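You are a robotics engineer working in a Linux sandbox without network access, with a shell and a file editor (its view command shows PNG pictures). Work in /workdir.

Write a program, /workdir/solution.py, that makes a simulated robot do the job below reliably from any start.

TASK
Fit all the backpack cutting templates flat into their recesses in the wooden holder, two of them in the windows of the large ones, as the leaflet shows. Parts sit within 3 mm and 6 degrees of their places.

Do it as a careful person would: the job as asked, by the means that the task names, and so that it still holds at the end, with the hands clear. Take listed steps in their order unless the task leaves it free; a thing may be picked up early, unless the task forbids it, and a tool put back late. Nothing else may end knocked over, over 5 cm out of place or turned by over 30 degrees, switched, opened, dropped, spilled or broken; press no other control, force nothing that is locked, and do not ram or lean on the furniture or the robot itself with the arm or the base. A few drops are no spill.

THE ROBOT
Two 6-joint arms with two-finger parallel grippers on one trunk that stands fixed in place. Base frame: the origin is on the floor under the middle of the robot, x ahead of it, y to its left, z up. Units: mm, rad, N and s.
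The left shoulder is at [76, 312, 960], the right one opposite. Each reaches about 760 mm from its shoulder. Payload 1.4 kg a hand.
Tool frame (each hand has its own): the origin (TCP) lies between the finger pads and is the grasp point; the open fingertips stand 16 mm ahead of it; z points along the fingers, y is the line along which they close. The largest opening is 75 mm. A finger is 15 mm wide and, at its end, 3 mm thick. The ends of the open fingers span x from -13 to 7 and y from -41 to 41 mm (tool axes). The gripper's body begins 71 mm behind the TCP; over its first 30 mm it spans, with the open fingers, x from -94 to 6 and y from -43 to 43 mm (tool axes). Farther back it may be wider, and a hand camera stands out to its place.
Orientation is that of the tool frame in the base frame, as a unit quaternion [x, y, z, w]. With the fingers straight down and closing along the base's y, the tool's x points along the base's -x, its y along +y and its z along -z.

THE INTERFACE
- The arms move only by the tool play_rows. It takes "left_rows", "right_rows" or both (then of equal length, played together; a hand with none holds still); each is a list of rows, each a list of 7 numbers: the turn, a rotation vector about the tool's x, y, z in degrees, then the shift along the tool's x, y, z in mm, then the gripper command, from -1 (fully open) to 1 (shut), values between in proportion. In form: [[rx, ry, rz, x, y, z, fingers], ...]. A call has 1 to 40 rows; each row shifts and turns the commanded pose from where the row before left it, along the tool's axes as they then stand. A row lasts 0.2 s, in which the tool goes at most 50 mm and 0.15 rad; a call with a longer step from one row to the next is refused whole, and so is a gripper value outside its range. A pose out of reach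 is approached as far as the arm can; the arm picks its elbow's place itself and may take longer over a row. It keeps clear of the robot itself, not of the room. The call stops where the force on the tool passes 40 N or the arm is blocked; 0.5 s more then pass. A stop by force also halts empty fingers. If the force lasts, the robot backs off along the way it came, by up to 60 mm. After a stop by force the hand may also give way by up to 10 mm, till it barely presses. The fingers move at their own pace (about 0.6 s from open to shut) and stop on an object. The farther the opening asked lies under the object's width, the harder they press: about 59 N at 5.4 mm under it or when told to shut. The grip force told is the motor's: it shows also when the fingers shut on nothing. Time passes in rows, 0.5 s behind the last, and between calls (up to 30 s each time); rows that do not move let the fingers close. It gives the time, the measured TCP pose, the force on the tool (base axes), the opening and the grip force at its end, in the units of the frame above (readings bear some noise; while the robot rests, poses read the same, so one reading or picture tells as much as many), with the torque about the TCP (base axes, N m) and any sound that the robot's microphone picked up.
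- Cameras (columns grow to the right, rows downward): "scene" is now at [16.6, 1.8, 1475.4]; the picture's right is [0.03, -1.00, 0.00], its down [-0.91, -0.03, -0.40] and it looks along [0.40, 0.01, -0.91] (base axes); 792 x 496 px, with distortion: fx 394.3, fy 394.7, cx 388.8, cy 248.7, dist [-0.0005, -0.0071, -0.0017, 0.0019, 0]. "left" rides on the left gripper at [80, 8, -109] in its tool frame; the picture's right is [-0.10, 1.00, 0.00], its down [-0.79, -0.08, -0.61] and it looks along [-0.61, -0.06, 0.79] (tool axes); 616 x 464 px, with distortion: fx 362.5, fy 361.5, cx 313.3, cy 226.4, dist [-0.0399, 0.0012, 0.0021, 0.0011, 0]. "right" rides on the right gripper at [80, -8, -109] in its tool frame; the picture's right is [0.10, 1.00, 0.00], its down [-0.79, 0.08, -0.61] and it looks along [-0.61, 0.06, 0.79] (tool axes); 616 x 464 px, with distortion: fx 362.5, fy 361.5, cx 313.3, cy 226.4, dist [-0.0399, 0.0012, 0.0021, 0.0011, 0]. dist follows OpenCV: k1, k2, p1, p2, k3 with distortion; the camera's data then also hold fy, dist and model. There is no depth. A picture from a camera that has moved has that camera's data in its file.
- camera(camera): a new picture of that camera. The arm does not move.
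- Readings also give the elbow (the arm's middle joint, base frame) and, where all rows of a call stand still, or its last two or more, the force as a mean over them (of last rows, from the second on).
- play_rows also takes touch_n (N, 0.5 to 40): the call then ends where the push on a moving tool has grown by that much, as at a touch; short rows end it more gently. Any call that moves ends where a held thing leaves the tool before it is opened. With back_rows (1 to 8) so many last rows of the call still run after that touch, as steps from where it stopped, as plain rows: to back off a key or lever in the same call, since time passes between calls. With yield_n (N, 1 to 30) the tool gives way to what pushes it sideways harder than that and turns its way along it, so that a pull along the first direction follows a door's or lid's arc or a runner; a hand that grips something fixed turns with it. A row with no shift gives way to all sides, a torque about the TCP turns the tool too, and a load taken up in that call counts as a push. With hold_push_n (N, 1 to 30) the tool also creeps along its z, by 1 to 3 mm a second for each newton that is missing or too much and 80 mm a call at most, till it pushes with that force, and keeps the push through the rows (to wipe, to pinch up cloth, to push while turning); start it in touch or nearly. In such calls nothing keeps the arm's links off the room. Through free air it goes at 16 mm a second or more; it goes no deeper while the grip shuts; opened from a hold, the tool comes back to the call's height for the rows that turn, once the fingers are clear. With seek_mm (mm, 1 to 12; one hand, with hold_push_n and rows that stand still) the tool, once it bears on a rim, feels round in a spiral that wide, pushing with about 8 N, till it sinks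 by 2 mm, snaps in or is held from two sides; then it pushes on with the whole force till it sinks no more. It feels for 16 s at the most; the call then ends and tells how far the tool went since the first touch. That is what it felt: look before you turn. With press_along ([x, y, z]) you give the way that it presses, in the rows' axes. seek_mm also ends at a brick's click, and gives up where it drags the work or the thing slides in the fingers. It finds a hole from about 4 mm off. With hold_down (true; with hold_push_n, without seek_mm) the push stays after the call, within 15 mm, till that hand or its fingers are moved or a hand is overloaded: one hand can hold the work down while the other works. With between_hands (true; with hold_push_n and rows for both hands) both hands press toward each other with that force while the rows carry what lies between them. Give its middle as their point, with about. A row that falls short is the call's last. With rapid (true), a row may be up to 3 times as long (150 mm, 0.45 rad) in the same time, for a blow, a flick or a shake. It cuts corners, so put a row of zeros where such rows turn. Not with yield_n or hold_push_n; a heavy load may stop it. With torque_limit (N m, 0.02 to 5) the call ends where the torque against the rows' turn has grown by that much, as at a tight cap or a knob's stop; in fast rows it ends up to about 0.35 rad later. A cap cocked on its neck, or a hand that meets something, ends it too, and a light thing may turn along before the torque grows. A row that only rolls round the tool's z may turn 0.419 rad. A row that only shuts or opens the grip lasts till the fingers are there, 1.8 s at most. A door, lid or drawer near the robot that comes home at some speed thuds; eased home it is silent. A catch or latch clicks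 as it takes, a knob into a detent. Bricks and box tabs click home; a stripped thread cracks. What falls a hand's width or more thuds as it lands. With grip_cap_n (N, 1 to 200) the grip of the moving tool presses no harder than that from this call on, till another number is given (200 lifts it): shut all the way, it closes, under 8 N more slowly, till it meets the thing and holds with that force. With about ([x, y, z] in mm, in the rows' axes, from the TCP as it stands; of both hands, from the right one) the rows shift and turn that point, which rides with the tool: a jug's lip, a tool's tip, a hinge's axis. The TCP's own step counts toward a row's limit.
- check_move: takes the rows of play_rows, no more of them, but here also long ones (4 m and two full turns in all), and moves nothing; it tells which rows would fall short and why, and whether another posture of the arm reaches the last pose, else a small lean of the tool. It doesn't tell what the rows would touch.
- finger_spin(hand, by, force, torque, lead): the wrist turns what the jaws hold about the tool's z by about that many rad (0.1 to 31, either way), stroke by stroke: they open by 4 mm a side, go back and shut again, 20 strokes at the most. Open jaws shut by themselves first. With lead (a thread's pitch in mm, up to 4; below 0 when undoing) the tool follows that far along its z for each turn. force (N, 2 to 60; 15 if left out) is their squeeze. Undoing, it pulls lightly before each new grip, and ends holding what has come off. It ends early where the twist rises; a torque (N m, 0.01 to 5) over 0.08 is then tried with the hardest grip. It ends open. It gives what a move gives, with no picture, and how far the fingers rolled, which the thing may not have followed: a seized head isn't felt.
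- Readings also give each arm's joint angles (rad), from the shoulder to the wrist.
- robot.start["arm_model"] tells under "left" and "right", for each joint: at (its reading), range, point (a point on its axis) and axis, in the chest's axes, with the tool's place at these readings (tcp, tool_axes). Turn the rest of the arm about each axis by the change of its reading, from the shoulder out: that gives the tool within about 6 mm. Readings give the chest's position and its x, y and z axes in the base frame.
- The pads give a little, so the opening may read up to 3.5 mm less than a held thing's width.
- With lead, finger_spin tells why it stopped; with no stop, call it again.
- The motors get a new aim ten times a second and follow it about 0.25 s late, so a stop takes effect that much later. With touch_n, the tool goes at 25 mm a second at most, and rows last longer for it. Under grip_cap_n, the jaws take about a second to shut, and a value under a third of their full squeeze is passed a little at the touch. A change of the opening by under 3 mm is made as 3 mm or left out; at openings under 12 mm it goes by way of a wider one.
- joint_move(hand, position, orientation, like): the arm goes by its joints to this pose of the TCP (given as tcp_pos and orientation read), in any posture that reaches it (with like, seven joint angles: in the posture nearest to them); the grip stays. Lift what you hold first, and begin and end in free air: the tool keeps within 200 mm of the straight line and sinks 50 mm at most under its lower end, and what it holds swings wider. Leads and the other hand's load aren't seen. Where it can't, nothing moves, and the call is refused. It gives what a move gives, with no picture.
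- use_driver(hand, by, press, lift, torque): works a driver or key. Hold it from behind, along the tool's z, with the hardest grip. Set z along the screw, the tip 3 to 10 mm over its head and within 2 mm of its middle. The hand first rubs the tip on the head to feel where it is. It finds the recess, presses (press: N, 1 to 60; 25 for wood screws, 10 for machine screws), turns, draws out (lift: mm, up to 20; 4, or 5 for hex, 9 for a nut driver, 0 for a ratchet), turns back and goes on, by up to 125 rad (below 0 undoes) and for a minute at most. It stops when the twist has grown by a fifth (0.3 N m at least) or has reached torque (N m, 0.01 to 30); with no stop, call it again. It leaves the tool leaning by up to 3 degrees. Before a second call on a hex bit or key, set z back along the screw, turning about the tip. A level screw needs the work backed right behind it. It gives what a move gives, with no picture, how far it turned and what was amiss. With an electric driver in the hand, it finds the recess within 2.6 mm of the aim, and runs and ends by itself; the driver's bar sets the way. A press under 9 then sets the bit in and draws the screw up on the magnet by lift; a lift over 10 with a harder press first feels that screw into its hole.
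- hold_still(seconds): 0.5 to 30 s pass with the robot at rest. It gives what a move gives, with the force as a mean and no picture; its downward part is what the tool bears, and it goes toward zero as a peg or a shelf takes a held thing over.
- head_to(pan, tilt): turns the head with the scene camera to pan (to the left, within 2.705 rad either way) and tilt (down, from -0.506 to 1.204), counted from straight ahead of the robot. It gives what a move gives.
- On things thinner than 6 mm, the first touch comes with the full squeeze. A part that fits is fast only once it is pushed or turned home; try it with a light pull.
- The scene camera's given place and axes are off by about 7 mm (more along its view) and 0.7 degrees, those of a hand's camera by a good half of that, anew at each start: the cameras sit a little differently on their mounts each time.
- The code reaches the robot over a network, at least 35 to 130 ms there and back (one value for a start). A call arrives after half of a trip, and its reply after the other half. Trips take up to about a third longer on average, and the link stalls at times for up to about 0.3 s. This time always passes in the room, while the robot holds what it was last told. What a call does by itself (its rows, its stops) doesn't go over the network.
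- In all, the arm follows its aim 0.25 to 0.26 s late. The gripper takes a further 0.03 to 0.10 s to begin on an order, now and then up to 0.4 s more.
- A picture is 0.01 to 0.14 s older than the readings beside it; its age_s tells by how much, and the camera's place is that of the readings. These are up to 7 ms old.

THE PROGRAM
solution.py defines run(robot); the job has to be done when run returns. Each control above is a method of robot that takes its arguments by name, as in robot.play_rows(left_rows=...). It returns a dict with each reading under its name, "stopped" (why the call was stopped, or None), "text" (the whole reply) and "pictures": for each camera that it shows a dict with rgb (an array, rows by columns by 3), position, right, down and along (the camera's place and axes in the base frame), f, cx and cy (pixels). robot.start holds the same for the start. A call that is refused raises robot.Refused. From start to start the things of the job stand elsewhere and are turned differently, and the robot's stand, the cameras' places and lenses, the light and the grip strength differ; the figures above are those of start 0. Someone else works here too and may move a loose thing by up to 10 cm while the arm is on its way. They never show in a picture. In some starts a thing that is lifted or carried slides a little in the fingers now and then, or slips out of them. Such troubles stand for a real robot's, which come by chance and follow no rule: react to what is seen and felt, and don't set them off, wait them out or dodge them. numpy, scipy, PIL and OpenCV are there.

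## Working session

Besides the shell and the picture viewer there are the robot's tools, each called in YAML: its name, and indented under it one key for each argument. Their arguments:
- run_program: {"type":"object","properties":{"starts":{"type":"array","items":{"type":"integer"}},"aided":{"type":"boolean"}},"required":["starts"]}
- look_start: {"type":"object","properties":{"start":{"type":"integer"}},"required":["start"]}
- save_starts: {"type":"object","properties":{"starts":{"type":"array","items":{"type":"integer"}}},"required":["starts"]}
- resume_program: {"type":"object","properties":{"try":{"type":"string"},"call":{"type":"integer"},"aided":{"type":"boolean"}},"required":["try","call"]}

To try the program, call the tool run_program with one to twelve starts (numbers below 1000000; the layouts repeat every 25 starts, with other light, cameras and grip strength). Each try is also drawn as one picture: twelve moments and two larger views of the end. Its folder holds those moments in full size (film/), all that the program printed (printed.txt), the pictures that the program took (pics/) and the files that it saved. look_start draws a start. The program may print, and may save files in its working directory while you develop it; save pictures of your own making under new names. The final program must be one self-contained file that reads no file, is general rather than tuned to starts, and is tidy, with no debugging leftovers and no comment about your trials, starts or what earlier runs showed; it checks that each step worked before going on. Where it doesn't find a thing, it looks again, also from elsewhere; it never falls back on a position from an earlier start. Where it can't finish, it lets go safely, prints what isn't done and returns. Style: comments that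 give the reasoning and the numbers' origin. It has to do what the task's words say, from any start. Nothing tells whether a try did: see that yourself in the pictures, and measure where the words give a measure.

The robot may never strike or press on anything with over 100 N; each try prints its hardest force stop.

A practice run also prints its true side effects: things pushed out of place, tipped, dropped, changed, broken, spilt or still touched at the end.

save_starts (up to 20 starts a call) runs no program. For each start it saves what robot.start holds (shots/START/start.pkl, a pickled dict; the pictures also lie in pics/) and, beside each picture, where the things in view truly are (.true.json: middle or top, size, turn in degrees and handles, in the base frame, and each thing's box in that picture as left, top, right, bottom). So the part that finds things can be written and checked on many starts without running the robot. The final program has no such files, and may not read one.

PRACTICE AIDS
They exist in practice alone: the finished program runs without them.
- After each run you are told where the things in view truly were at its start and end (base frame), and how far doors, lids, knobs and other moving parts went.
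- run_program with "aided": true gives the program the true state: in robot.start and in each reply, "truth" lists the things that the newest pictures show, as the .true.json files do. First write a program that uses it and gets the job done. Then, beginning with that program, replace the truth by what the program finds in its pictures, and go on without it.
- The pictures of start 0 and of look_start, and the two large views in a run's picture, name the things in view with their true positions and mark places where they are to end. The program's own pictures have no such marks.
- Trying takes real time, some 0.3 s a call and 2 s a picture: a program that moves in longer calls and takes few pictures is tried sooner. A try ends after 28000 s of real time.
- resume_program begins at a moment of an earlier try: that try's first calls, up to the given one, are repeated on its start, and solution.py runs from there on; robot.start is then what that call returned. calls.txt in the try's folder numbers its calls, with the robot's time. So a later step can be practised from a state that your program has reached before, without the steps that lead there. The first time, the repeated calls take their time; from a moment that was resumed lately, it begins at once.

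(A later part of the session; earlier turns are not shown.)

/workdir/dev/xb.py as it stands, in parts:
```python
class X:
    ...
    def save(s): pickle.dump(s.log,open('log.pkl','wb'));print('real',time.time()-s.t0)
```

View /tmp/slips037.png

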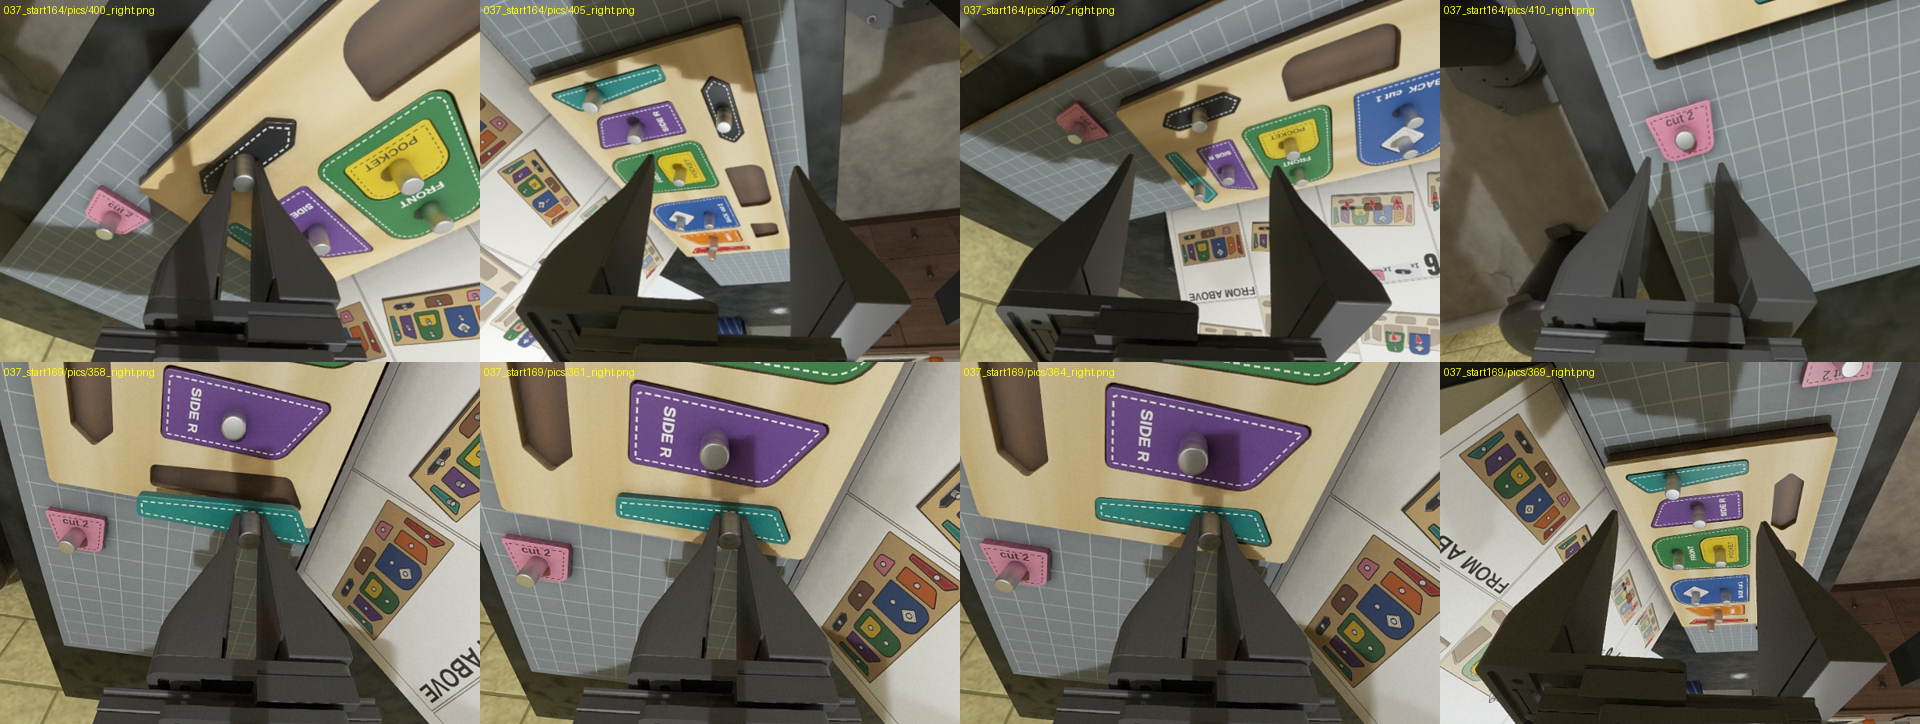

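```bash
cd /workdir; ls runs/037_start164/pics | grep png | awk -F_ '$1>=416 && $1<=470' | tr '\n' ' '; echo; ls runs/037_start169/pics | grep png | awk -F_ '$1>=372 && $1<=440' | tr '\n' ' '; cat runs/037_start164/pics/416_right.json | head -c 600
python - <<'E'
from PIL import Image, ImageDraw
import glob,os
def pick(run,lo,hi):
    return [f for f in sorted(glob.glob(f'runs/{run}/pics/*_left.png')) if lo<=int(os.path.basename(f)[:3])<=hi]
rows=[pick('037_start164',425,470)[:6],pick('037_start169',372,440)[:6],pick('037_start169',372,440)[6:12]]
W,H=330,249
im=Image.new('RGB',(W*6,H*3))
for r,fs in enumerate(rows):
    for c,f in enumerate(fs):
        a=Image.open(f).convert('RGB').resize((W,H)); ImageDraw.Draw(a).text((4,4),f[5:],fill=(255,255,0)); im.paste(a,(c*W,r*H))
im.save('/tmp/slips037b.png')
E
```

```text
416_right.png 421_right.png 424_right.png 427_right.png 430_right.png 435_right.png 437_right.png 441_left.png 446_left.png 451_left.png 454_left.png 460_left.png 463_left.png 466_left.png 
375_left.png 380_left.png 384_left.png 387_left.png 392_left.png 394_left.png 397_left.png 403_left.png 408_right.png 413_left.png 420_left.png 423_left.png 426_left.png 429_left.png 434_left.png 436_left.png 440_left.png {"position": [459.0, -219.2, 947.7], "right": [0.9686, -0.2485, 0.0032], "down": [-0.2319, -0.8993, 0.3708], "along": [-0.0892, -0.3599, -0.9287], "f": 362.5, "cx": 313.3, "cy": 226.4, "fy": 361.5, "dist": [-0.0399, 0.0012, 0.0021, 0.0011, 0], "model": "radial", "age_s": 0.111}
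```

View /tmp/slips037b.png

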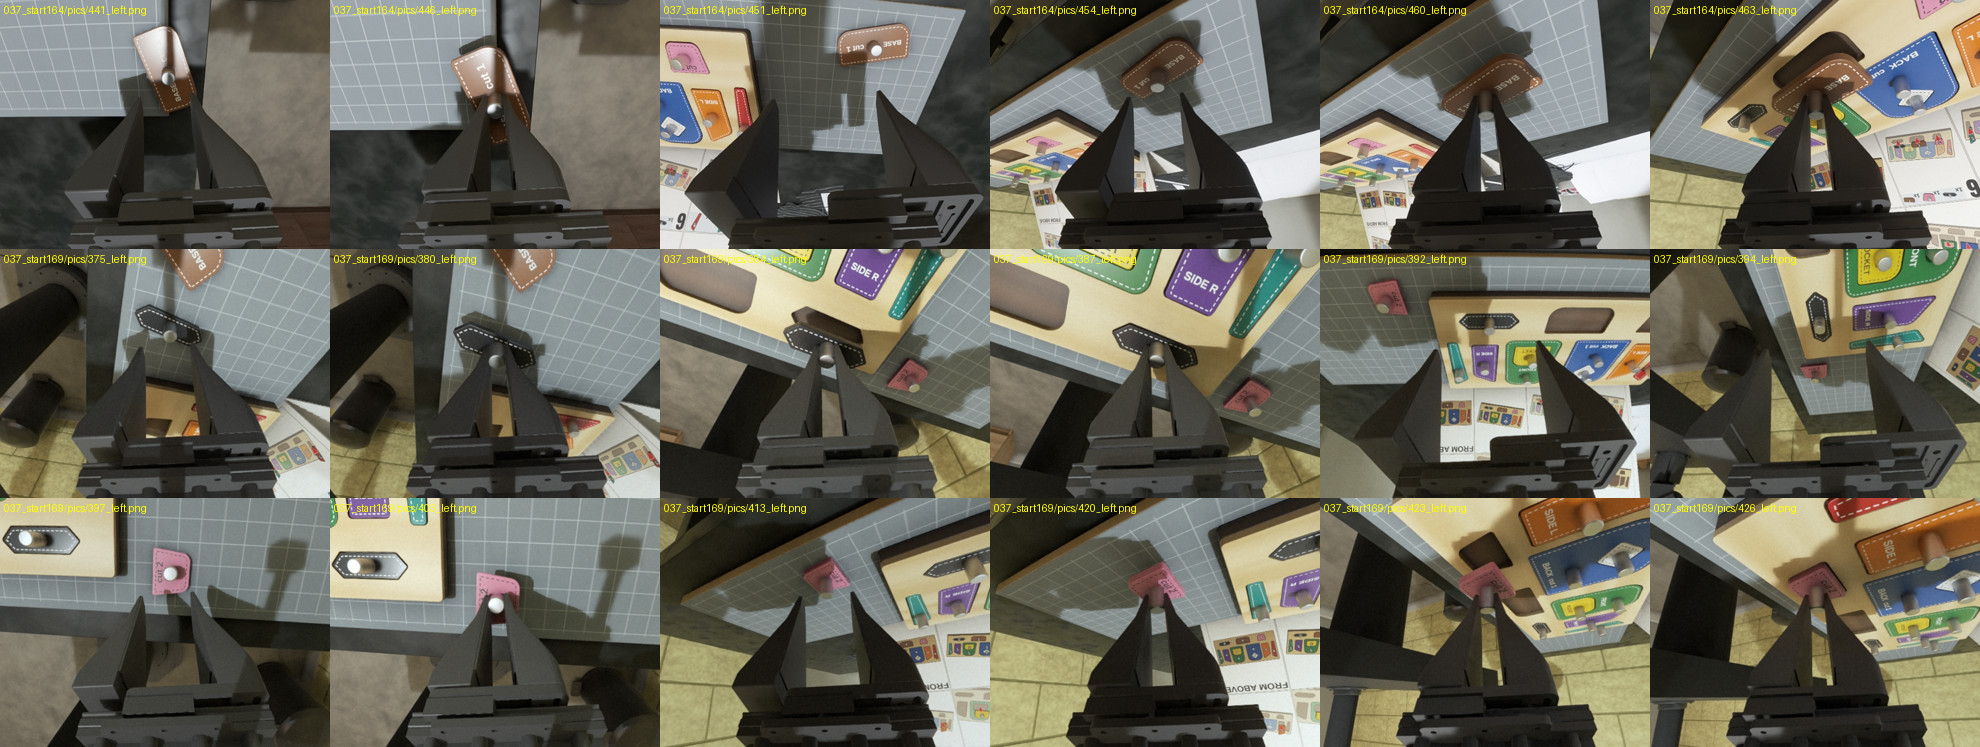

